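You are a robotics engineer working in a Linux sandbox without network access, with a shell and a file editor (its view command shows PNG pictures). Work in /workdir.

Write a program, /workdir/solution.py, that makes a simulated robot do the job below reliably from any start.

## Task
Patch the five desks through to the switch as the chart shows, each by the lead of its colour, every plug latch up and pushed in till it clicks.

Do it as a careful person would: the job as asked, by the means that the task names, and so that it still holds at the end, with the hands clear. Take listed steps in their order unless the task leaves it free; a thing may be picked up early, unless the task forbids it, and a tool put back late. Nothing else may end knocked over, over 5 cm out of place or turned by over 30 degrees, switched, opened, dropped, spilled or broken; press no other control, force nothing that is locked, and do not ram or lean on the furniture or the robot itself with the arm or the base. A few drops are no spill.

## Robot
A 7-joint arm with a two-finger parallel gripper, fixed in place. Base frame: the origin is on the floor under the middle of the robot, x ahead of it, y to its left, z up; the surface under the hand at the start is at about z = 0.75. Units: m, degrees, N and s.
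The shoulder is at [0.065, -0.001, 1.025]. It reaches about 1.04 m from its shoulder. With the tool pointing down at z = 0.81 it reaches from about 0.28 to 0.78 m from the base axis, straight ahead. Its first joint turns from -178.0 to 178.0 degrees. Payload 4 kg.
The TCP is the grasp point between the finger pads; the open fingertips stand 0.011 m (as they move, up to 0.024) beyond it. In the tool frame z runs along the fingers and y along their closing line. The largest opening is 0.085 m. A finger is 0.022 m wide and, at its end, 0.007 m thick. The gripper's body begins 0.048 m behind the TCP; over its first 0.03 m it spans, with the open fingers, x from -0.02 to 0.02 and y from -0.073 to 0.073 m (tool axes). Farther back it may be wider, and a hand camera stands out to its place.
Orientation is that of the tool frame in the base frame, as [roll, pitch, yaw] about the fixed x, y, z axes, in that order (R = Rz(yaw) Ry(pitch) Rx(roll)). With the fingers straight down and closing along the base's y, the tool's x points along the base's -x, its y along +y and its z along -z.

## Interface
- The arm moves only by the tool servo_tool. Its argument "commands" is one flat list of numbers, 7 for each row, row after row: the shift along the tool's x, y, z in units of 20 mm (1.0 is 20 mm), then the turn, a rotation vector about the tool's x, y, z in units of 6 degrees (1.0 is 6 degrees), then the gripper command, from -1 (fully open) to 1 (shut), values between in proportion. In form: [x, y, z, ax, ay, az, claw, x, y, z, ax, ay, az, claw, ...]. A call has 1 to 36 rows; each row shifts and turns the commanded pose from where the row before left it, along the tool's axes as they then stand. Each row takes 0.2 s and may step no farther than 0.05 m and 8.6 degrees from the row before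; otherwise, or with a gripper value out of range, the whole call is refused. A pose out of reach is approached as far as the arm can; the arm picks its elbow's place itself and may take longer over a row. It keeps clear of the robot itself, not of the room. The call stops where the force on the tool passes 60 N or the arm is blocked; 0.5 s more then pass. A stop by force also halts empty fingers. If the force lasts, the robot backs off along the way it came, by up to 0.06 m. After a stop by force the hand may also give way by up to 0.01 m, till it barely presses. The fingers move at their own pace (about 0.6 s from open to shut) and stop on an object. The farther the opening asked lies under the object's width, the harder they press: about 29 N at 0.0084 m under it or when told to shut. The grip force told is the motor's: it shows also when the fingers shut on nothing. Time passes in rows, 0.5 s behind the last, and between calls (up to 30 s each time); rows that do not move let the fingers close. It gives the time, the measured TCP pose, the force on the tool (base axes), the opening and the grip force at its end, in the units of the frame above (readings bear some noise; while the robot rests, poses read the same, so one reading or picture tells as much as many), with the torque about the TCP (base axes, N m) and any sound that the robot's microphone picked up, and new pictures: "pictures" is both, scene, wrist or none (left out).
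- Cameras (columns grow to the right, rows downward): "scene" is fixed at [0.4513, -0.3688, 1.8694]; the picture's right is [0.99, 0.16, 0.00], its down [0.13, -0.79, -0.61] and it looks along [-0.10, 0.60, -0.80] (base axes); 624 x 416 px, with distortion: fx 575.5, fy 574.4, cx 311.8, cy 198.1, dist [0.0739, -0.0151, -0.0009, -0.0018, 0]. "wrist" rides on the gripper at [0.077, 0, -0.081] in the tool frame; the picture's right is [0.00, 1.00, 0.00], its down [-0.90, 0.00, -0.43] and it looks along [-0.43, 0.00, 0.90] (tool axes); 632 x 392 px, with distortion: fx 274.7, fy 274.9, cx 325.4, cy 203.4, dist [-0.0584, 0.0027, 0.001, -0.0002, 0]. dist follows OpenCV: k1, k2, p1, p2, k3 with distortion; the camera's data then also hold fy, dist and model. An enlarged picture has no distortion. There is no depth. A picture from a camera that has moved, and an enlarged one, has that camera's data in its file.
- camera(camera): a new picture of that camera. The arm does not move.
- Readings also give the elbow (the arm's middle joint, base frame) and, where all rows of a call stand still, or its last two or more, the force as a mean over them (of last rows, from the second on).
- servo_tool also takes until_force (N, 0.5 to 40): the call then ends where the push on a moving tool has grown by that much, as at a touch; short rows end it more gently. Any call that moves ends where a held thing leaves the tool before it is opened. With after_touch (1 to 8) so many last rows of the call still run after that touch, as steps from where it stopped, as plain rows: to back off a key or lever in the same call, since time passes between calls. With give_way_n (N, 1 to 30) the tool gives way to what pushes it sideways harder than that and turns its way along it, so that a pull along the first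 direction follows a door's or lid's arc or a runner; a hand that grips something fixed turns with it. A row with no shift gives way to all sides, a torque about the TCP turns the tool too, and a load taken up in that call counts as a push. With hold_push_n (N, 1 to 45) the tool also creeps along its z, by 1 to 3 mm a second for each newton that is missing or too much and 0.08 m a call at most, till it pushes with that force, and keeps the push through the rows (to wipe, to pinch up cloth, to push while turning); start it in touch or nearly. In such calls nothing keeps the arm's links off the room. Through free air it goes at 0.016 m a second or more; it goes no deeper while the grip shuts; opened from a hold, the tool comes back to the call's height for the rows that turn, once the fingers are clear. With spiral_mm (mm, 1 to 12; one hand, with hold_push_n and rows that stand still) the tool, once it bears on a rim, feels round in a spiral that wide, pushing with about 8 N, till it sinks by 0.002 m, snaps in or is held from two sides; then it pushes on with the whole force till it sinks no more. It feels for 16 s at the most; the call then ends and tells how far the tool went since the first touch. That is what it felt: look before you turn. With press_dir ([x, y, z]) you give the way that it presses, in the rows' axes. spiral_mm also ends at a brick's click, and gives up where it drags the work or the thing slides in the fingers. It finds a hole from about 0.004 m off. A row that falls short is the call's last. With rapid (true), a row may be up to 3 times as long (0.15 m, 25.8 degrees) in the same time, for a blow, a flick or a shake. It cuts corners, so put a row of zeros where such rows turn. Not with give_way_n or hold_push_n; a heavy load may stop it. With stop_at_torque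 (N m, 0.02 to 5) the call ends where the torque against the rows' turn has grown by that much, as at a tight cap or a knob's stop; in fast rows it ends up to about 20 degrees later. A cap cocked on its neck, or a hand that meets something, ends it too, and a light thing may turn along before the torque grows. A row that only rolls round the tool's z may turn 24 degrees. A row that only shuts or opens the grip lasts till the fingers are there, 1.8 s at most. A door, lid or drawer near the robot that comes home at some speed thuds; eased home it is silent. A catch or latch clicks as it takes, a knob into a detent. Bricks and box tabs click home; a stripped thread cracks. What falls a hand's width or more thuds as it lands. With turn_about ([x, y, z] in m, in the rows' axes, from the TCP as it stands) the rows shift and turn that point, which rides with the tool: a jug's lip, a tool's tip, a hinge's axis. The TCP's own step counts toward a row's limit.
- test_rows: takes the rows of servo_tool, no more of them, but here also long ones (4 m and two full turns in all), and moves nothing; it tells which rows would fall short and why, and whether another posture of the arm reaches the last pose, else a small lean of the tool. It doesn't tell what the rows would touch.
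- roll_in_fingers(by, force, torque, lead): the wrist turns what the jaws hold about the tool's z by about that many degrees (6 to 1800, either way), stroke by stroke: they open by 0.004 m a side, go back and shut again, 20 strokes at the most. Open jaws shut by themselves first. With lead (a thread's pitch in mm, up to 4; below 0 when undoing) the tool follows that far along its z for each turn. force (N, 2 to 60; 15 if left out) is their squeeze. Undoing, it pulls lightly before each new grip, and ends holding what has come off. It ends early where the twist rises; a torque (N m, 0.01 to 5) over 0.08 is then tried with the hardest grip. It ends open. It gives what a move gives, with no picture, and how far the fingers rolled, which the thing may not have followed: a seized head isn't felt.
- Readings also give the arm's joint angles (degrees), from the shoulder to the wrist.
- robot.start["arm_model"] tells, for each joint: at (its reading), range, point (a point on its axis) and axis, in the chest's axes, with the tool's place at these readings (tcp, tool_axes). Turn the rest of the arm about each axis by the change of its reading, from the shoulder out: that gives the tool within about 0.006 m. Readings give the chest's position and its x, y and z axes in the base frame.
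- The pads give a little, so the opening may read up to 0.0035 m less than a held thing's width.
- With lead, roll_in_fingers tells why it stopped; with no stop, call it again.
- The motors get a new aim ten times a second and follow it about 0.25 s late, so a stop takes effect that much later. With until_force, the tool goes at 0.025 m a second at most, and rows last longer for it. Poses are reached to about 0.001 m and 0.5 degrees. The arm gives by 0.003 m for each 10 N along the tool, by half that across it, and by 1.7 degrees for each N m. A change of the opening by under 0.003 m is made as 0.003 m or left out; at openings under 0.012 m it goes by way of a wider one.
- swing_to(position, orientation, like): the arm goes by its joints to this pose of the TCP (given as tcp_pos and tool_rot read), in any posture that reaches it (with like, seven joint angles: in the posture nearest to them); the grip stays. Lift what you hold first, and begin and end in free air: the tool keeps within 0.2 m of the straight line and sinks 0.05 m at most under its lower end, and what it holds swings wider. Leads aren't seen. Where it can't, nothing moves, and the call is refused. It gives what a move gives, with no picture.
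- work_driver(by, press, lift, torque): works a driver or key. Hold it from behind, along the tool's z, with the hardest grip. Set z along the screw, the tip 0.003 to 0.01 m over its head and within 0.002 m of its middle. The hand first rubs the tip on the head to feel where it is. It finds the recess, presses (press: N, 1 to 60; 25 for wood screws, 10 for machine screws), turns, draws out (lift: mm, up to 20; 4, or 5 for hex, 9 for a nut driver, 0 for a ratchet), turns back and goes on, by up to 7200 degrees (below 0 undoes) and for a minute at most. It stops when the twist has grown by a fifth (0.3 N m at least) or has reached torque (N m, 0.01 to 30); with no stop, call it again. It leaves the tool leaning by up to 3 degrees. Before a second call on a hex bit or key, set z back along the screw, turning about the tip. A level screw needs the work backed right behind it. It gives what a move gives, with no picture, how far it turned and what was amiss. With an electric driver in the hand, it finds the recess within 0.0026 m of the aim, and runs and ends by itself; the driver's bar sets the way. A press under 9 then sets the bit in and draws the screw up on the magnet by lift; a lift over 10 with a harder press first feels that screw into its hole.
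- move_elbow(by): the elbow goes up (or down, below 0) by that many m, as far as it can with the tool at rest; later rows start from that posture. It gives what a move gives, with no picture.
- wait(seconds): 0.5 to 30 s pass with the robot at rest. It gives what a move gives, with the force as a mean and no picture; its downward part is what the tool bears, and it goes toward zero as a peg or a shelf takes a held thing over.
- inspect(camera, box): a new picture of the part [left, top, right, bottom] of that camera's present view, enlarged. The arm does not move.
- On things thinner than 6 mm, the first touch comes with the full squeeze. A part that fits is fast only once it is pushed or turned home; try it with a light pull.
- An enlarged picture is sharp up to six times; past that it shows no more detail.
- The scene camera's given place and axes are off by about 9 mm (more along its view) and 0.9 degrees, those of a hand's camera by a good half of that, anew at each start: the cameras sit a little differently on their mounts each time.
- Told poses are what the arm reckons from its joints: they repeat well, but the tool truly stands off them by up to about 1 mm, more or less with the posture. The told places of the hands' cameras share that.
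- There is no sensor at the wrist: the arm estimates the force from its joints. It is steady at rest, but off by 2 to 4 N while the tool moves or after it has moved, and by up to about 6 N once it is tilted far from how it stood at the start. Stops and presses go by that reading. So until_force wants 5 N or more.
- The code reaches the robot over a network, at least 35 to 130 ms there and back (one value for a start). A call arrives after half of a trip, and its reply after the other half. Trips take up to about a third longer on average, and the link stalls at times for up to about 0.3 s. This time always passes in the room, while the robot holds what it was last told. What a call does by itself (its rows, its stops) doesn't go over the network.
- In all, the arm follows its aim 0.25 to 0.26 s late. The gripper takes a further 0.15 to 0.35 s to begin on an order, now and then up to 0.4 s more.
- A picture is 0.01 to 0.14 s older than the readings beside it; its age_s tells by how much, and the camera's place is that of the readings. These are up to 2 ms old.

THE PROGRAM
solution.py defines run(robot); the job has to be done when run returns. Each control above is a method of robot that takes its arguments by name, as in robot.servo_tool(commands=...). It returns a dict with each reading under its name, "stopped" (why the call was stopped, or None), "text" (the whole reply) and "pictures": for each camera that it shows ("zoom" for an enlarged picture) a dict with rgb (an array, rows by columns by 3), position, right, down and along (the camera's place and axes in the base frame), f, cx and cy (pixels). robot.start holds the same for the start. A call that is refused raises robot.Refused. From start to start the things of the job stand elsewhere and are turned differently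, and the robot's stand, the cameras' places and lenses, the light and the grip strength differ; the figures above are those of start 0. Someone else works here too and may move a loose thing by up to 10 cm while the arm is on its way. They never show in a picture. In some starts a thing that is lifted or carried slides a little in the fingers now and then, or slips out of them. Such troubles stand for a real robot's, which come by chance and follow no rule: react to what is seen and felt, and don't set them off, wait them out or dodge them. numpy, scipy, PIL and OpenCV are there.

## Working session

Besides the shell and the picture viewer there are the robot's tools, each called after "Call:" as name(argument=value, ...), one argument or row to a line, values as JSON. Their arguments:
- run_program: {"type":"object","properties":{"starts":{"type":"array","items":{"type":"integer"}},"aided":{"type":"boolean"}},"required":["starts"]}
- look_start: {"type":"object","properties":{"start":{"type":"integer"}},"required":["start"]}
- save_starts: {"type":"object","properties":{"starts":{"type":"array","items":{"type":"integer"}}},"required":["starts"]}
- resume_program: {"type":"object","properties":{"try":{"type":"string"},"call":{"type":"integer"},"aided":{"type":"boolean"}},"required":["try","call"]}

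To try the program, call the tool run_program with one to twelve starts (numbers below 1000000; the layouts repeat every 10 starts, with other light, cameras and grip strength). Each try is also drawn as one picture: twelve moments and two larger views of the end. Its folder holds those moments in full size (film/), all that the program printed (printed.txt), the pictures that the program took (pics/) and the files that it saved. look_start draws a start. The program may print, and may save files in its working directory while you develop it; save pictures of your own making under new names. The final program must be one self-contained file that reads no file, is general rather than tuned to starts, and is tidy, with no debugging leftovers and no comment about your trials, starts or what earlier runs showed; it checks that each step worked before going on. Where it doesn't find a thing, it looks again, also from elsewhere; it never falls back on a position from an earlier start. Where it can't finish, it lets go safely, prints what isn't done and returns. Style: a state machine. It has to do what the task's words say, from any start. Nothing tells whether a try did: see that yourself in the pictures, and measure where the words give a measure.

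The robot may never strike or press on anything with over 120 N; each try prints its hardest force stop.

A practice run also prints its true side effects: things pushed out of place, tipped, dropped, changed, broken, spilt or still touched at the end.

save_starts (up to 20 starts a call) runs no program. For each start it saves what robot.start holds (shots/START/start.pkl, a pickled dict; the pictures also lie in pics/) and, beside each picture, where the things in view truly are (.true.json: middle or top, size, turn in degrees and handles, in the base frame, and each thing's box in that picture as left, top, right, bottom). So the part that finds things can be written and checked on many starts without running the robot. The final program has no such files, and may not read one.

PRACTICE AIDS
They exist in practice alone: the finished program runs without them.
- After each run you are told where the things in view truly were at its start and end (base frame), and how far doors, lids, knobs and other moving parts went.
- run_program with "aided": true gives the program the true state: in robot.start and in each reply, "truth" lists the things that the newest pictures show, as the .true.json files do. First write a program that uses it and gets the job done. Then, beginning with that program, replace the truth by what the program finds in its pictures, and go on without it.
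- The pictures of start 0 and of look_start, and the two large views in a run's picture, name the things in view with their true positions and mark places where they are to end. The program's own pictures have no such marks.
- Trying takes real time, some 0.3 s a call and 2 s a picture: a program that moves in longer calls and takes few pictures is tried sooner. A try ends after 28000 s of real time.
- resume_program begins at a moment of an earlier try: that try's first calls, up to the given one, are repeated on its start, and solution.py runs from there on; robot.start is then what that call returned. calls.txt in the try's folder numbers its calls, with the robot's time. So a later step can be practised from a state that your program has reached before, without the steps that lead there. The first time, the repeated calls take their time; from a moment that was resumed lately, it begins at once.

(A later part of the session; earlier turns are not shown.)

```bash
cd /workdir && ls -la src dev runs 2>/dev/null | head -100 && wc -l src/*.py && cat src/a_head.py src/b_arm.py
```

```text
dev:
total 120
drwxr-xr-x 2 agent agent 4096 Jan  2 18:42 .
drwxr-xr-x 9 agent agent 4096 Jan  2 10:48 ..
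-rw-r--r-- 1 agent agent  180 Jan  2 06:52 al.py
-rw-r--r-- 1 agent agent  867 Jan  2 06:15 ba0.py
-rw-r--r-- 1 agent agent 1999 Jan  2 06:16 ba1.py
-rw-r--r-- 1 agent agent 4123 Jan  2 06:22 base.py
-rw-r--r-- 1 agent agent 2352 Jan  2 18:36 brief.py
-rw-r--r-- 1 agent agent  912 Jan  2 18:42 c9.py
-rw-r--r-- 1 agent agent  637 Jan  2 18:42 c9b.py
-rw-r--r-- 1 agent agent  572 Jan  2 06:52 calls.py
-rw-r--r-- 1 agent agent  906 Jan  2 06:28 col.py
-rw-r--r-- 1 agent agent  813 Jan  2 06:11 e1.py
-rw-r--r-- 1 agent agent  735 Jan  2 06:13 e2.py
-rw-r--r-- 1 agent agent 1665 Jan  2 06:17 e3.py
-rw-r--r-- 1 agent agent  981 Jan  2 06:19 e4.py
-rw-r--r-- 1 agent agent 1909 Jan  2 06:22 e5.py
-rw-r--r-- 1 agent agent 1891 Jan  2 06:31 e6.py
-rw-r--r-- 1 agent agent 1562 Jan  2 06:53 e7.py
-rw-r--r-- 1 agent agent 1283 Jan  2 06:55 e8.py
-rw-r--r-- 1 agent agent 1161 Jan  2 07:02 fit1.py
-rw-r--r-- 1 agent agent 1074 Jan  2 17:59 hook.py
-rw-r--r-- 1 agent agent  539 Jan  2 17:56 lay.py
-rw-r--r-- 1 agent agent 2805 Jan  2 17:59 lib.py
-rw-r--r-- 1 agent agent 1499 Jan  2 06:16 m1.py
-rw-r--r-- 1 agent agent  832 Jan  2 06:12 mont.py
-rw-r--r-- 1 agent agent  905 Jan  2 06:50 ov.py
-rw-r--r-- 1 agent agent 2727 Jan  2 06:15 q.py
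-rw-r--r-- 1 agent agent 1487 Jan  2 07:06 tr.py
-rw-r--r-- 1 agent agent 2483 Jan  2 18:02 trace.py

runs:
total 84
drwxr-xr-x 21 agent agent 4096 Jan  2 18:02 .
drwxr-xr-x  9 agent agent 4096 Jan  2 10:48 ..
drwxr-xr-x  2 agent agent 4096 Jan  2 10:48 002_start0
drwxr-xr-x  2 agent agent 4096 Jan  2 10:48 003_start0
drwxr-xr-x  2 agent agent 4096 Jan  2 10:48 004_start0
drwxr-xr-x  2 agent agent 4096 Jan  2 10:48 005_start0
drwxr-xr-x  2 agent agent 4096 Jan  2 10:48 006_start0
drwxr-xr-x  2 agent agent 4096 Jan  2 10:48 007_start2
drwxr-xr-x  2 agent agent 4096 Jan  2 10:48 007_start4
drwxr-xr-x  2 agent agent 4096 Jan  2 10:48 007_start7
drwxr-xr-x  2 agent agent 4096 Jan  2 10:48 007_start9
drwxr-xr-x  2 agent agent 4096 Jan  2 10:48 008_start0
drwxr-xr-x  2 agent agent 4096 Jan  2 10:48 009_start0
drwxr-xr-x  2 agent agent 4096 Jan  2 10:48 009_start5
drwxr-xr-x  2 agent agent 4096 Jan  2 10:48 010_start2
drwxr-xr-x  2 agent agent 4096 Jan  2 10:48 011_start0
drwxr-xr-x  2 agent agent 4096 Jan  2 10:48 011_start2
drwxr-xr-x  4 agent agent 4096 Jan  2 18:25 012_start0
drwxr-xr-x  4 agent agent 4096 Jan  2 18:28 012_start1
drwxr-xr-x  4 agent agent 4096 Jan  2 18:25 012_start2
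drwxr-xr-x  4 agent agent 4096 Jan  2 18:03 012_start9

src:
total 88
drwxr-xr-x 2 agent agent  4096 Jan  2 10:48 .
drwxr-xr-x 9 agent agent  4096 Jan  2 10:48 ..
-rw-r--r-- 1 agent agent  2187 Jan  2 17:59 a_head.py
-rw-r--r-- 1 agent agent  5902 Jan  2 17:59 b_arm.py
-rw-r--r-- 1 agent agent  3625 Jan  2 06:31 c_cam.py
-rw-r--r-- 1 agent agent  6824 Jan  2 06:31 d_box.py
-rw-r--r-- 1 agent agent  6413 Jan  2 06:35 e_read.py
-rw-r--r-- 1 agent agent 15601 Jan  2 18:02 f_plug.py
-rw-r--r-- 1 agent agent  6704 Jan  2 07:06 g_grasp.py
-rw-r--r-- 1 agent agent 21051 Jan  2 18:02 h_job.py
   70 src/a_head.py
  125 src/b_arm.py
   74 src/c_cam.py
  144 src/d_box.py
  124 src/e_read.py
  292 src/f_plug.py
  132 src/g_grasp.py
  446 src/h_job.py
 1407 total
"""Patch five desks through to a switch as the patch chart shows.

The wrist camera finds the two boxes, calibrates its own mount on their jacks and labels, and
reads the chart.  Then, plug by plug: look, grip from above, carry, measure plug and jack in one
picture, push till the latch clicks, let go.  `Job` is the state machine.
"""
import math
from collections import Counter
from dataclasses import dataclass, field
from enum import Enum, auto
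from itertools import product

import cv2
import numpy as np
from scipy import ndimage
from scipy.optimize import least_squares
from scipy.spatial.transform import Rotation

MM = 0.001
UP = np.array([0.0, 0.0, 1.0])
TABLE_Z = 0.75
LEADS = 5

# The boxes.  Heights are above the table.
PORTS, PITCH = 6, 38 * MM
BOX_WIDTH, BOX_DEPTH, BOX_HEIGHT = 249 * MM, 105 * MM, 60 * MM
JACK_HEIGHT, FRAME_HEIGHT = 30 * MM, 30.9 * MM
FRAME_SIZE, LABEL_SIZE, LABEL_BACK = (19.2 * MM, 18.9 * MM), (33.4 * MM, 22.5 * MM), 15.1 * MM

# A plug, from the middle of its coloured boot: x toward the nose, z toward the latch.
BOOT = np.array([12.2, 7.0, 6.0]) * MM
NOSE = np.array([30.2, 5.85, 4.05]) * MM
TAIL = -22.4 * MM
SEATED = 13.5 * MM
CABLE_LENGTH, CABLE_WIDTH = 0.555, 4.6 * MM

# The hand.
FULL_GAP = 85 * MM
TIP = 24.5 * MM
# Its outline beside the jaws: height over the fingertips, and how far it stands out from a pad.
HAND = np.array([[0, 7.5], [6, 10], [12, 13], [39, 14], [46, 29], [60, 37], [80, 48]]) * MM
SHOULDER = np.array([0.065, 0.0, 1.025])


def unit(v):
    return np.asarray(v, float) / np.linalg.norm(v)


def wrap(degrees):
    return (degrees + 180) % 360 - 180


def bearing(v):
    return math.degrees(math.atan2(v[1], v[0]))


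def level_axes(heading):
    """Columns: ahead, left and up, for a heading in degrees."""
    return Rotation.from_euler("z", heading, degrees=True).as_matrix()


def tool_axes(heading, lean=0.0):
    """Fingers down, or leaning ahead; they close across the heading and the camera is behind."""
    return Rotation.from_euler("yz", [180 - lean, heading], degrees=True).as_matrix()


def rectangle(middle, a, b):
    return np.array([middle - a - b, middle + a - b, middle + a + b, middle - a + b])


class Arm:
    """Absolute moves on top of the robot's relative rows."""

    def __init__(self, robot):
        self.robot = robot
        self.claw = -1.0
        self.heard = ""
        self.note(robot.start)
        self.aim_here()

    def note(self, reply):
        self.pos = np.array(reply["tcp_pos"], float)
        self.axes = Rotation.from_euler("xyz", reply["tool_rot"], degrees=True).as_matrix()
        self.force = np.array(reply["contact_force"], float)
        self.gap = reply["finger_gap"]
        self.joints = reply["joint angles"]
        self.stopped = reply["stopped"]
        self.heard += str(reply.get("heard") or "")

    def aim_here(self):
        self.aim, self.aim_axes = self.pos.copy(), self.axes.copy()

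    @property
    def heading(self):
        return bearing(self.aim_axes[:, 1]) - 90

    @property
    def lean(self):
        z = self.aim_axes[:, 2]
        return math.degrees(math.atan2(z @ level_axes(self.heading)[:, 0], -z[2]))

    def follow(self, poses, rest=1, **options):
        """Runs through the poses, one row each.  True if nothing stopped the move."""
        while poses:
            batch, poses = poses[:34], poses[34:]
            rows, pos, axes = [], self.aim, self.aim_axes
            for to, to_axes in batch:
                turn = Rotation.from_matrix(axes.T @ to_axes).as_rotvec(degrees=True)
                rows += [*(axes.T @ (to - pos) / 0.02), *(turn / 6), self.claw]
                pos, axes = to, to_axes
            if not poses:
                rows += [0, 0, 0, 0, 0, 0, self.claw] * rest
            self.note(self.robot.servo_tool(commands=[float(r) for r in rows], **options))
            if self.stopped and "row's line" in self.stopped:
                way = unit(pos - self.aim)
                self.aim = self.aim + way * ((self.pos - self.aim) @ way)
                return False
            if self.stopped:
                self.aim_here()
                return False
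            self.aim, self.aim_axes = pos.copy(), axes.copy()
        if np.linalg.norm(self.force) < 6:
            # The commanded pose isn't reported; unloaded readings scatter round it.
            slip = Rotation.from_matrix(self.aim_axes.T @ self.axes).as_rotvec()
            self.aim = self.aim + 0.3 * (self.pos - self.aim)
            self.aim_axes = self.aim_axes @ Rotation.from_rotvec(0.3 * slip).as_matrix()
        return True

    def line(self, to, axes=None, step=0.03, **options):
        """A straight move, with at most a small turn."""
        axes = self.aim_axes if axes is None else axes
        turn = Rotation.from_matrix(self.aim_axes.T @ axes).as_rotvec()
        n = max(1, math.ceil(np.linalg.norm(to - self.aim) / step),
                math.ceil(math.degrees(np.linalg.norm(turn)) / 5))
        return self.follow([(self.aim + (to - self.aim) * s,
                             self.aim_axes @ Rotation.from_rotvec(turn * s).as_matrix())
                            for s in np.arange(1, n + 1) / n], **options)

    def travel(self, to, heading, lean=0.0, step=0.04, spin=7.5, **options):
        """A move with any turn.  The hand never turns through the heading that faces the robot."""
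        before, after = bearing(self.aim - SHOULDER), bearing(to - SHOULDER)
        turn = wrap(heading - after) - wrap(self.heading - before) + wrap(after - before)
        tilt = lean - self.lean
        roll = Rotation.from_matrix(tool_axes(self.heading, self.lean).T @ self.aim_axes)
        angle = math.hypot(turn, tilt) + math.degrees(roll.magnitude())
        n = max(1, math.ceil(np.linalg.norm(to - self.aim) / step), math.ceil(angle / spin))
        return self.follow([(self.aim + (to - self.aim) * s,
                             tool_axes(self.heading + turn * s, self.lean + tilt * s)
                             @ Rotation.from_rotvec(roll.as_rotvec() * (1 - s)).as_matrix())
                            for s in np.arange(1, n + 1) / n], rest=2, **options)

    def rise_to(self, z, step=0.03):
        return self.aim[2] >= z or self.line(np.append(self.aim[:2], z), step=step, rest=0)

    def touch(self, way, force=6.0):
        """Moves along `way` till it meets something.  True if it did."""
        return not self.line(self.aim + way, step=4 * MM, rest=0, until_force=force)

    def open_to(self, gap):
        claw = 1 - 2 * gap / FULL_GAP
        if claw != self.claw:
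            self.claw = claw
            self.follow([(self.aim, self.aim_axes)], rest=0)

    def press(self, way, force, rows, **options):
        """Pushes along `way` (base axes) with a steady force."""
        self.follow([(self.aim, self.aim_axes)] * rows, rest=0, hold_push_n=force,
                    press_dir=[float(v) for v in self.aim_axes.T @ way], **options)
        self.aim_here()

    def flip_wrist(self):
        """Takes the posture in which the last joint is mid-range when the camera is behind the fingers."""
        azimuth = bearing(self.pos - SHOULDER)
        first = 1 if self.joints[2] > 0 else -1
        for reach, height, lean in ((0.42, 1.12, 0), (0.5, 1.15, 20), (0.35, 1.2, 10), (0.58, 1.25, 50)):
            for side in (first, -first):
                pos = SHOULDER * [1, 1, 0] + level_axes(azimuth) @ [reach, 0, height]
                rot = Rotation.from_matrix(tool_axes(azimuth, lean)).as_euler("xyz", degrees=True)
                like = [azimuth + side * 20, 25, side * 30, 85, side * 160, -75, 0]
                try:
                    self.note(self.robot.swing_to(position=pos.tolist(), orientation=rot.tolist(), like=like))
                except self.robot.Refused:
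                    continue
                self.aim_here()
                if self.joints[5] < 0:
                    return True
        return False

    def raise_elbow(self):
        try:
            self.note(self.robot.move_elbow(by=0.3))
        except self.robot.Refused:
            pass
```

```bash
cd /workdir && cat src/h_job.py
```

```text
class State(Enum):
    SURVEY = auto()
    CALIBRATE = auto()
    READ = auto()
    CHOOSE = auto()
    INSPECT = auto()
    GRIP = auto()
    CARRY = auto()
    ALIGN = auto()
    ENTER = auto()
    PUSH = auto()
    RELEASE = auto()
    TOW = auto()
    REGRIP = auto()
    SET_DOWN = auto()
    CHECK = auto()
    RETIRE = auto()
    DONE = auto()


@dataclass(eq=False)
class Socket:
    """A jack that the chart wants filled."""
    lead: int
    box: Box
    index: int
    name: str
    filled: bool = False
    clicked: bool = False
    pushes: int = 0

    def seat(self, depth=SEATED):
        return Plug(self.lead, self.box.port(self.index, back=depth - NOSE[0]), self.box.axes)

    def vacate(self):
        self.filled, self.clicked, self.pushes = False, False, 0


HOVER, STANDOFF, OPEN = 100 * MM, 19 * MM, 22 * MM
MAX_SURVEYS, MAX_ROUNDS, MAX_PUSHES = 3, 32, 3


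class Job:
    def __init__(self, robot):
        self.robot = robot
        self.arm = Arm(robot)
        self.eye = Eye(robot, self.arm)
        self.boxes, self.views, self.sockets = [], [], []
        self.surveys, self.rounds = 0, 0
        self.rank, self.snags = {}, []

    def run(self):
        state = State.SURVEY
        while state is not State.DONE:
            state = self.step(state)

    def step(self, state):
        return getattr(self, state.name.lower())()

    @property
    def table(self):
        return self.boxes[0].foot[2]

    @property
    def heading(self):
        return self.boxes[0].heading

    def spot(self, ahead, left=0.0, up=0.0):
        """A point, from the table's top between the fronts of the two boxes."""
        return (self.boxes[0].foot + self.boxes[1].foot) / 2 + self.boxes[0].axes @ [ahead, left, up]

    def above(self, point, height=HOVER):
        return np.append(point[:2], self.table + height)

    def seated(self):
        return [socket.seat() for socket in self.sockets if socket.filled]

    def survey(self):
        """Sweeps the table for the two boxes; each further sweep looks from elsewhere."""
        self.surveys += 1
        if self.surveys > MAX_SURVEYS:
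            return State.RETIRE
        self.arm.open_to(OPEN)
        if self.arm.joints[5] > 0:
            self.arm.flip_wrist()
        self.boxes, self.views = [], []
        start = bearing(self.arm.pos - SHOULDER)
        reach, lean, distance = ((0.6, 15, 0.38), (0.7, 25, 0.42), (0.5, 5, 0.4))[self.surveys - 1]
        for azimuth in sorted(range(-35 - 10 * self.surveys, 96 + 10 * self.surveys, 30), key=lambda a: abs(a - start)):
            self.eye.face(SHOULDER * [1, 1, 0] + level_axes(azimuth) @ [reach, 0, TABLE_Z + BOX_HEIGHT], azimuth, lean, distance)
            for box in find_boxes(self.eye.shoot()):
                if all(np.linalg.norm(box.foot - other.foot) > 0.1 for other in self.boxes):
                    self.boxes.append(box)
            if len(self.boxes) == 2:
                self.boxes.sort(key=lambda box: -bearing(box.foot))
                return State.CALIBRATE
        return State.SURVEY

    def calibrate(self):
        for k, turn, lean, distance, slant in [(0, 0, 25, 0.27, 15), (0, 80, 0, 0.28, 12), (0, -65, 5, 0.30, 12),
                                               (1, -90, 0, 0.28, 12), (1, 0, 30, 0.27, 15), (1, 60, 5, 0.30, 12)]:
            box = self.boxes[k]
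            self.eye.face(box.foot + UP * 45 * MM, box.heading + turn + 5 * (self.surveys - 1), lean, distance, slant)
            view = self.eye.shoot(box.marks(), 20)
            self.views.append((view, bright_quads(view)))
            self.eye.mount, self.boxes, counts, miss = calibrate(self.views, self.boxes, self.eye.mount)
        self.say("calibrated", counts, miss)
        return State.READ if min(counts) >= 2 * PORTS and miss < 0.6 else State.SURVEY

    def read(self):
        """Reads the labels and the chart, from one place after another, till they agree."""
        views = [view for view, _ in self.views]
        self.arm.travel(self.spot(-0.165, 0, 0.35), self.heading)
        white = table_colour(self.eye.shoot(), self.boxes)
        ahead, left, _ = self.boxes[0].axes.T
        for side, lean, distance in ((0, 50, 0.42), (0.06, 40, 0.38), (-0.06, 45, 0.4), (0, 35, 0.48)):
            for box in self.boxes:
                box.names = read_labels(views, box)
            middle = self.spot(0.17, side, 0.14)
            self.eye.face(middle, self.heading, lean, distance)
            rows = read_chart(self.eye.shoot(rectangle(middle, left * 0.2, ahead * 0.06 + UP * 0.12)), white, self.boxes)
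            self.say("chart", [(a, round(b), c) for a, b, c in rows])
            self.sockets = self.sockets_for(rows)
            if self.sockets:
                self.palette = Palette(white, [hue for _, hue, _ in rows])
                return State.CHOOSE
            for box in self.boxes:
                self.eye.face(box.port(2.5, BOX_HEIGHT, LABEL_BACK), box.heading, lean / 3, 0.28)
                views.append(self.eye.shoot(box.marks(), 20))
        return State.SURVEY

    def sockets_for(self, rows):
        """The jacks that the chart's rows name; none unless each row joins one box to the other."""
        names = [name for desk, _, port in rows for name in (desk, port)]
        if len(rows) != LEADS or None in names or len(set(names)) < len(names):
            return []
        for boxes in (self.boxes, self.boxes[::-1]):
            if all(box.names.count(name) == 1 for box, name in zip(boxes * LEADS, names)):
                return [Socket(lead, box, box.names.index(name), f"{colour_name(hue)} lead in {name}")
                        for lead, (desk, hue, port) in enumerate(rows) for box, name in zip(boxes, (desk, port))]
        return []

    def overview(self):
        self.arm.rise_to(self.table + 0.13)
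        self.arm.travel(self.spot(-0.165, 0, 0.35), self.heading)
        if abs(self.arm.joints[2]) > 70:
            self.arm.raise_elbow()
        ahead, left, _ = self.boxes[0].axes.T
        views = [self.eye.shoot(rectangle(self.spot(-0.15, side * 0.12), left * 0.14, ahead * 0.16)) for side in (1, -1)]
        views.append(self.eye.shoot())
        return Plan(views, self.palette, self.boxes, self.seated(), self.spot(-0.15), self.boxes[0].axes, (0.24, 0.5), MM)

    def failures(self, plug):
        """How often the plug has been tried in vain where it lies now."""
        return sum(old.lead == plug.lead and np.linalg.norm(old.pos - plug.pos) < 15 * MM for old in self.snags)

    def snag(self, state):
        self.snags.append(self.plug)
        return state

    def choose(self):
        """Lead by lead, those nearest the boxes first, as seated plugs would roof them over."""
        self.rounds += 1
        empty = [socket for socket in self.sockets if not socket.filled]
        if not empty or self.rounds > MAX_ROUNDS:
            return State.CHECK
        self.plan = self.overview()
        loose = [plug for lead in {socket.lead for socket in empty} for plug in self.plan.loose_plugs(lead)]
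        if not loose:
            return State.CHOOSE
        for plug in loose:
            room = min(box.distance(plug.pos) for box in self.boxes)
            self.rank[plug.lead] = min(room, self.rank.get(plug.lead, math.inf))
        lead = min(loose, key=lambda p: (self.failures(p) // 4, -sum(q.lead == p.lead for q in self.plan.seated),
                                         self.rank[p.lead])).lead
        plugs = [plug for plug in loose if plug.lead == lead]
        sockets = sorted((socket for socket in empty if socket.lead == lead), key=lambda s: -bearing(s.box.foot))
        # The left plug of a pair goes to the left box, so that the lead isn't crossed; the jack
        # that is nearer to the cable comes first, as that leaves the other plug where it lies.
        across = sum(plug.axes[:, 1] for plug in plugs)
        pairs = zip(sorted(plugs, key=lambda p: -p.pos @ across), sockets) if len(plugs) == 2 else product(plugs, sockets)
        self.plug, self.socket = min(pairs, key=lambda pair: (
            self.failures(pair[0]) // 4, np.linalg.norm(pair[0].cable.mean(0) - pair[1].seat().pos)))
        self.others = [plug for plug in loose if plug is not self.plug]
        if self.failures(self.plug) % 2 or not can_face(self.plug.pos, self.plug.heading):
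            return State.TOW
        return State.INSPECT

    def inspect(self):
        """A close look from straight above, and the choice of a grasp."""
        plug = self.plug
        self.arm.travel(self.above(plug.at(45 * MM), HOVER + 15 * MM), plug.heading)
        view = self.eye.shoot(rectangle(plug.at(-15 * MM), plug.axes[:, 0] * 50 * MM, plug.axes[:, 1] * 50 * MM))
        near = Plan([view], self.palette, self.boxes, self.seated(), plug.pos, plug.axes, (80 * MM, 60 * MM), 0.5 * MM)
        doubt, likeness = (10 * MM, 0.9) if plug.score else (25 * MM, 0.7)
        found = [p for p in near.search(plug.lead)
                 if np.linalg.norm(p.pos - plug.pos) < doubt and p.axes[:, 0] @ plug.axes[:, 0] > likeness]
        if not found:
            return self.snag(State.CHOOSE if plug.score else State.TOW)
        leads = self.palette.classify(view)
        self.plug = fit_plug(view, leads, found[0], np.array([3 * MM, 3 * MM, 1 * MM, 0.02, 0.03, 0.1]))
        self.plug.cable = plug.cable
        self.grasp = plan_grasp(near, self.plug, self.others)
        self.covered = is_covered(near, self.plug)
        self.say("near", self.plug, "notch", latch_notch(view, leads, self.plug), "covered", self.covered, self.grasp)
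        return State.GRIP if self.grasp and self.plug.score > 0.3 else self.snag(State.TOW)

    def come_down(self, grasp):
        """Lowers the open fingers till they touch.  Returns how far that is above the table."""
        arm = self.arm
        arm.open_to(grasp.gap)
        if arm.line(self.above(grasp.landing), grasp.axes, rest=0) and arm.line(grasp.landing + UP * 40 * MM, step=20 * MM):
            arm.touch(-UP * 52 * MM, 7)
        return arm.pos[2] - grasp.pos[2]

    def grip(self):
        arm, plug, grasp = self.arm, self.plug, self.grasp
        height = self.come_down(grasp)
        self.say("touched", height)
        if height > 6.5 * MM:
            return self.snag(State.CHOOSE)
        arm.line(grasp.pos + UP * (height + 0.8 * MM), step=6 * MM, until_force=10)
        arm.open_to(0)
        if arm.gap > 2 * BOOT[1] + 2 * MM and height < 3 * MM:
            # A cable lies beside the boot: grip above it.
            arm.open_to(grasp.gap)
            arm.line(arm.aim + UP * 4.7 * MM)
            arm.open_to(0)
        self.say("shut", arm.gap, (arm.pos - grasp.pos) @ plug.axes)
        if abs(arm.gap - 2 * BOOT[1]) > 1.2 * MM:
            arm.open_to(grasp.gap)
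            return self.snag(State.CHOOSE)
        roll = abs(arm.axes[2, 1])
        local = arm.axes.T @ (self.above(plug.pos, BOOT[2] + roll * 5 * MM) - arm.pos)
        self.held = local * [1, 0, 1], tool_axes(0).T
        if self.covered or grasp.run_up:
            back = arm.aim - plug.axes[:, 0] * 45 * MM + UP * 6 * MM
            if hand_is_clear(self.plan, back, arm.aim_axes, arm.gap):
                arm.line(back, step=10 * MM, rest=0)
        return State.CARRY

    def in_hand(self):
        return Plug(self.plug.lead, self.arm.pos + self.arm.axes @ self.held[0], self.arm.axes @ self.held[1])

    def holds_plug(self):
        return abs(self.arm.gap - 2 * BOOT[1]) < 3 * MM

    def pose_at(self, depth):
        """The tool's pose that has the held plug square to the jack, its tip that deep in it."""
        box = self.socket.box
        axes = box.axes @ self.held[1].T
        return self.jack + box.axes[:, 0] * (depth - NOSE[0]) - axes @ self.held[0], axes

    def depth(self):
        return (self.in_hand().at(NOSE[0]) - self.jack) @ self.socket.box.axes[:, 0]

    def carry(self):
        arm, box = self.arm, self.socket.box
        self.jack, self.misses = box.port(self.socket.index), 0
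        pos, axes = self.pose_at(-STANDOFF)
        if (arm.rise_to(self.table + HOVER, step=0.015) and arm.travel(self.above(pos), box.heading, step=0.02, spin=6)
                and arm.line(pos, axes, step=0.015, rest=2)):
            self.say("carried", arm.force @ box.axes, arm.gap)
            return State.ALIGN
        return State.SET_DOWN

    def align(self):
        """Measures the plug in the fingers and the jack in one picture."""
        arm, box = self.arm, self.socket.box
        guess = self.in_hand()
        frame = rectangle(self.jack, box.axes[:, 1] * 13 * MM, UP * 15 * MM)
        view = self.eye.shoot(np.vstack([guess.hull(4 * MM), frame]))
        leads = self.palette.classify(view)
        spread = np.array([0.8 * MM, 1 * MM, 2 * MM, 0.005, 0.1, 0.005])
        rough = fit_plug(view, leads, guess, 2 * spread, reach=6 * MM)
        nose = nose_tip(view, rough)
        plug = fit_plug(view, leads, guess, spread, nose=nose, start=rough)
        jack = locate_jack(view, box, self.socket.index)
        self.say("align", plug, (plug.pos - guess.pos) @ guess.axes / MM, nose is not None, jack is not None and (jack - self.jack) @ box.axes / MM, latch_notch(view, leads, plug))
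        if plug.score < 0.25 or not self.holds_plug():
            return State.SET_DOWN
        pitch = Rotation.from_matrix(tool_axes(0) @ arm.axes.T @ plug.axes).as_rotvec()[1]
        self.held = arm.axes.T @ (plug.pos - arm.pos), tool_axes(0).T @ Rotation.from_rotvec([0, pitch, 0]).as_matrix()
        self.sight = arm.axes.T @ unit(plug.at(NOSE[0]) - view.pos)
        if jack is not None:
            self.jack = jack
        if abs(pitch) > 0.3 or not hand_is_clear(self.plan, *self.pose_at(SEATED - 4 * MM), arm.gap, 0):
            return State.SET_DOWN
        return State.ENTER

    def enter(self):
        """Brings the nose into the jack's mouth."""
        arm, ahead = self.arm, self.socket.box.axes[:, 0]
        arm.heard = ""
        arm.line(*self.pose_at(-5 * MM), step=6 * MM)
        arm.touch(ahead * (SEATED + 8 * MM))
        self.say("met", self.depth())
        if self.holds_plug():
            if self.depth() > 3 * MM:
                return State.PUSH
            self.misses += 1
            if self.misses > 1:
                arm.press(ahead, 15, 10, spiral_mm=4)
                self.say("spiral", self.depth())
                if self.depth() > 3 * MM:
                    return State.PUSH
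            elif self.depth() > -10 * MM:
                # The picture gave the nose's line of sight; the touch tells how far along it the nose is.
                self.held = self.held[0] - self.sight * self.depth() / (arm.axes @ self.sight @ ahead), self.held[1]
                arm.line(arm.aim - ahead * 5 * MM, rest=0)
                return State.ENTER
        arm.line(*self.pose_at(-STANDOFF), step=8 * MM, rest=2)
        return State.ALIGN if self.misses < 4 and self.holds_plug() else State.SET_DOWN

    def push(self):
        """Presses harder and harder till the latch clicks, then once more to the stop."""
        arm, socket = self.arm, self.socket
        ahead = socket.box.axes[:, 0]
        for force in (17, 24, 31, 38, 45)[:2 if socket.clicked else 4 + (socket.pushes > 0)]:
            arm.press(ahead, force, 9)
            self.say("pressed", force, self.depth(), arm.force @ socket.box.axes, arm.heard)
            if "snap" in arm.heard:
                socket.clicked = True
                arm.press(ahead, force, 5)
                self.say("home", self.depth(), arm.force @ socket.box.axes)
                break
        socket.pushes += 1
        if not socket.clicked and socket.pushes >= MAX_PUSHES:
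            socket.vacate()
            arm.line(*self.pose_at(-STANDOFF), step=4 * MM, until_force=25)
            return State.SET_DOWN
        return State.RELEASE

    def look_at_seat(self, socket):
        """The plug in that jack, if one of the right colour is there.  Looks up to three times."""
        seat = socket.seat()
        for side, turn in ((0, 0), (25 * MM, 15), (-25 * MM, -15)):
            self.arm.travel(self.above(seat.at(45 * MM, side), HOVER + 15 * MM), socket.box.heading + turn)
            view = self.eye.shoot(seat.hull(12 * MM))
            spread = np.array([6 * MM, 1.5 * MM, 0.3 * MM, 0.02, 0.03, 0.05])
            plug = fit_plug(view, self.palette.classify(view), seat, spread, reach=5 * MM)
            self.say("seat", plug, (plug.pos - seat.pos) @ seat.axes / MM)
            if plug.score > 0.35:
                return plug
        return None

    def judge(self, socket):
        """Looks at the jack and notes whether it is done.  True if its plug wants another push."""
        self.socket, self.plug = socket, self.look_at_seat(socket)
        if self.plug is None:
            socket.vacate()
            return False
        short = (socket.seat().pos - self.plug.pos) @ socket.box.axes[:, 0]
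        if short > 3 * MM:
            socket.clicked = False
        socket.filled = socket.clicked and (short < 1.5 * MM or socket.pushes > 1) or short < 0.8 * MM and socket.pushes > 1
        return not socket.filled

    def release(self):
        arm, socket = self.arm, self.socket
        arm.open_to(OPEN)
        arm.line(arm.aim - socket.box.axes[:, 0] * 3 * MM + UP * 5 * MM, rest=0)
        arm.line(self.above(arm.aim, HOVER + 15 * MM), tool_axes(socket.box.heading), rest=0)
        return State.REGRIP if self.judge(socket) else State.CHOOSE

    def regrip(self):
        """Takes hold of a plug that sits in its jack, but not home."""
        arm, socket, plug = self.arm, self.socket, self.plug
        pos = plug.at(-4 * MM) + UP * (TIP - BOOT[2] + 1 * MM)
        arm.travel(self.above(pos), socket.box.heading)
        if arm.line(pos, step=10 * MM, until_force=8):
            arm.open_to(0)
        if self.holds_plug():
            self.held = arm.axes.T @ (plug.pos - arm.pos), tool_axes(0).T
            self.jack, arm.heard = socket.box.port(socket.index), ""
            return State.PUSH
        socket.pushes += 1
        if socket.pushes <= MAX_PUSHES:
            return State.RELEASE
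        arm.open_to(OPEN)
        return State.CHOOSE

    def tow(self):
        """Draws a plug that the fingers can't get at into the open by its cable."""
        arm = self.arm
        tow = plan_tow(self.plan, self.plug, self.others, skip=self.failures(self.plug) // 2 * 3)
        self.say("tow", tow and (tow[0].pos, len(tow[1]), tow[1][-1]))
        if tow is None:
            return self.snag(State.CHOOSE)
        grasp, path = tow
        arm.rise_to(self.table + HOVER)
        arm.travel(self.above(grasp.pos), grasp.heading)
        height = self.come_down(grasp)
        if height < 5.5 * MM:
            arm.line(arm.aim + UP * 0.6 * MM, rest=0)
            arm.open_to(0)
            self.say("touched", height, "shut", arm.gap)
            if 0.4 < arm.gap / CABLE_WIDTH < 1.7:
                lift = UP * 18 * MM
                arm.line(arm.aim + lift, step=10 * MM, rest=0)
                arm.follow([(pos + lift, tool_axes(heading)) for pos, heading in path], until_force=9)
                arm.touch(-1.3 * lift)
            arm.open_to(grasp.gap)
        return self.snag(State.CHOOSE)

    def set_down(self):
        """Lays the held plug on a free bit of table."""
        arm = self.arm
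        if arm.gap > 3 * MM:
            image = np.where(self.plan.leads == self.plug.lead, 0, clutter(self.plan, self.others))
            here = self.above(arm.aim, BOOT[2])
            places = [here + shift for shift in patch(range(-140, 1, 14), range(-98, 99, 14)) @ self.boxes[0].axes.T]
            pos, heading = min(product(places, arm.heading + np.array([0, -30, 30])),
                               key=lambda p: crowding(self.plan, image, *p) + np.linalg.norm(p[0] - here) / 0.12)
            arm.rise_to(self.table + HOVER - 20 * MM)
            arm.travel(self.above(pos, HOVER - 20 * MM), heading, step=0.02, spin=6)
            arm.touch(-UP * (HOVER - 10 * MM - TIP))
        arm.open_to(OPEN)
        return State.CHOOSE

    def check(self):
        """A last look at every plug, as later work may have loosened one."""
        self.arm.rise_to(self.table + HOVER)
        for socket in sorted(self.sockets, key=lambda s: bearing(s.seat().pos)):
            if socket.filled and self.judge(socket) and self.rounds <= MAX_ROUNDS:
                return State.REGRIP
        done = all(socket.filled for socket in self.sockets)
        return State.RETIRE if done or self.rounds > MAX_ROUNDS else State.CHOOSE

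    def retire(self):
        if self.sockets:
            self.arm.rise_to(self.table + 0.13)
            self.arm.travel(self.spot(-0.165, 0, 0.35), self.heading)
        else:
            print("Not done: the boxes or the chart could not be made out.")
        for socket in self.sockets:
            if not socket.filled:
                print("Not done:", socket.name)
        return State.DONE

    def say(self, *what):
        pass


def run(robot):
    Job(robot).run()
```

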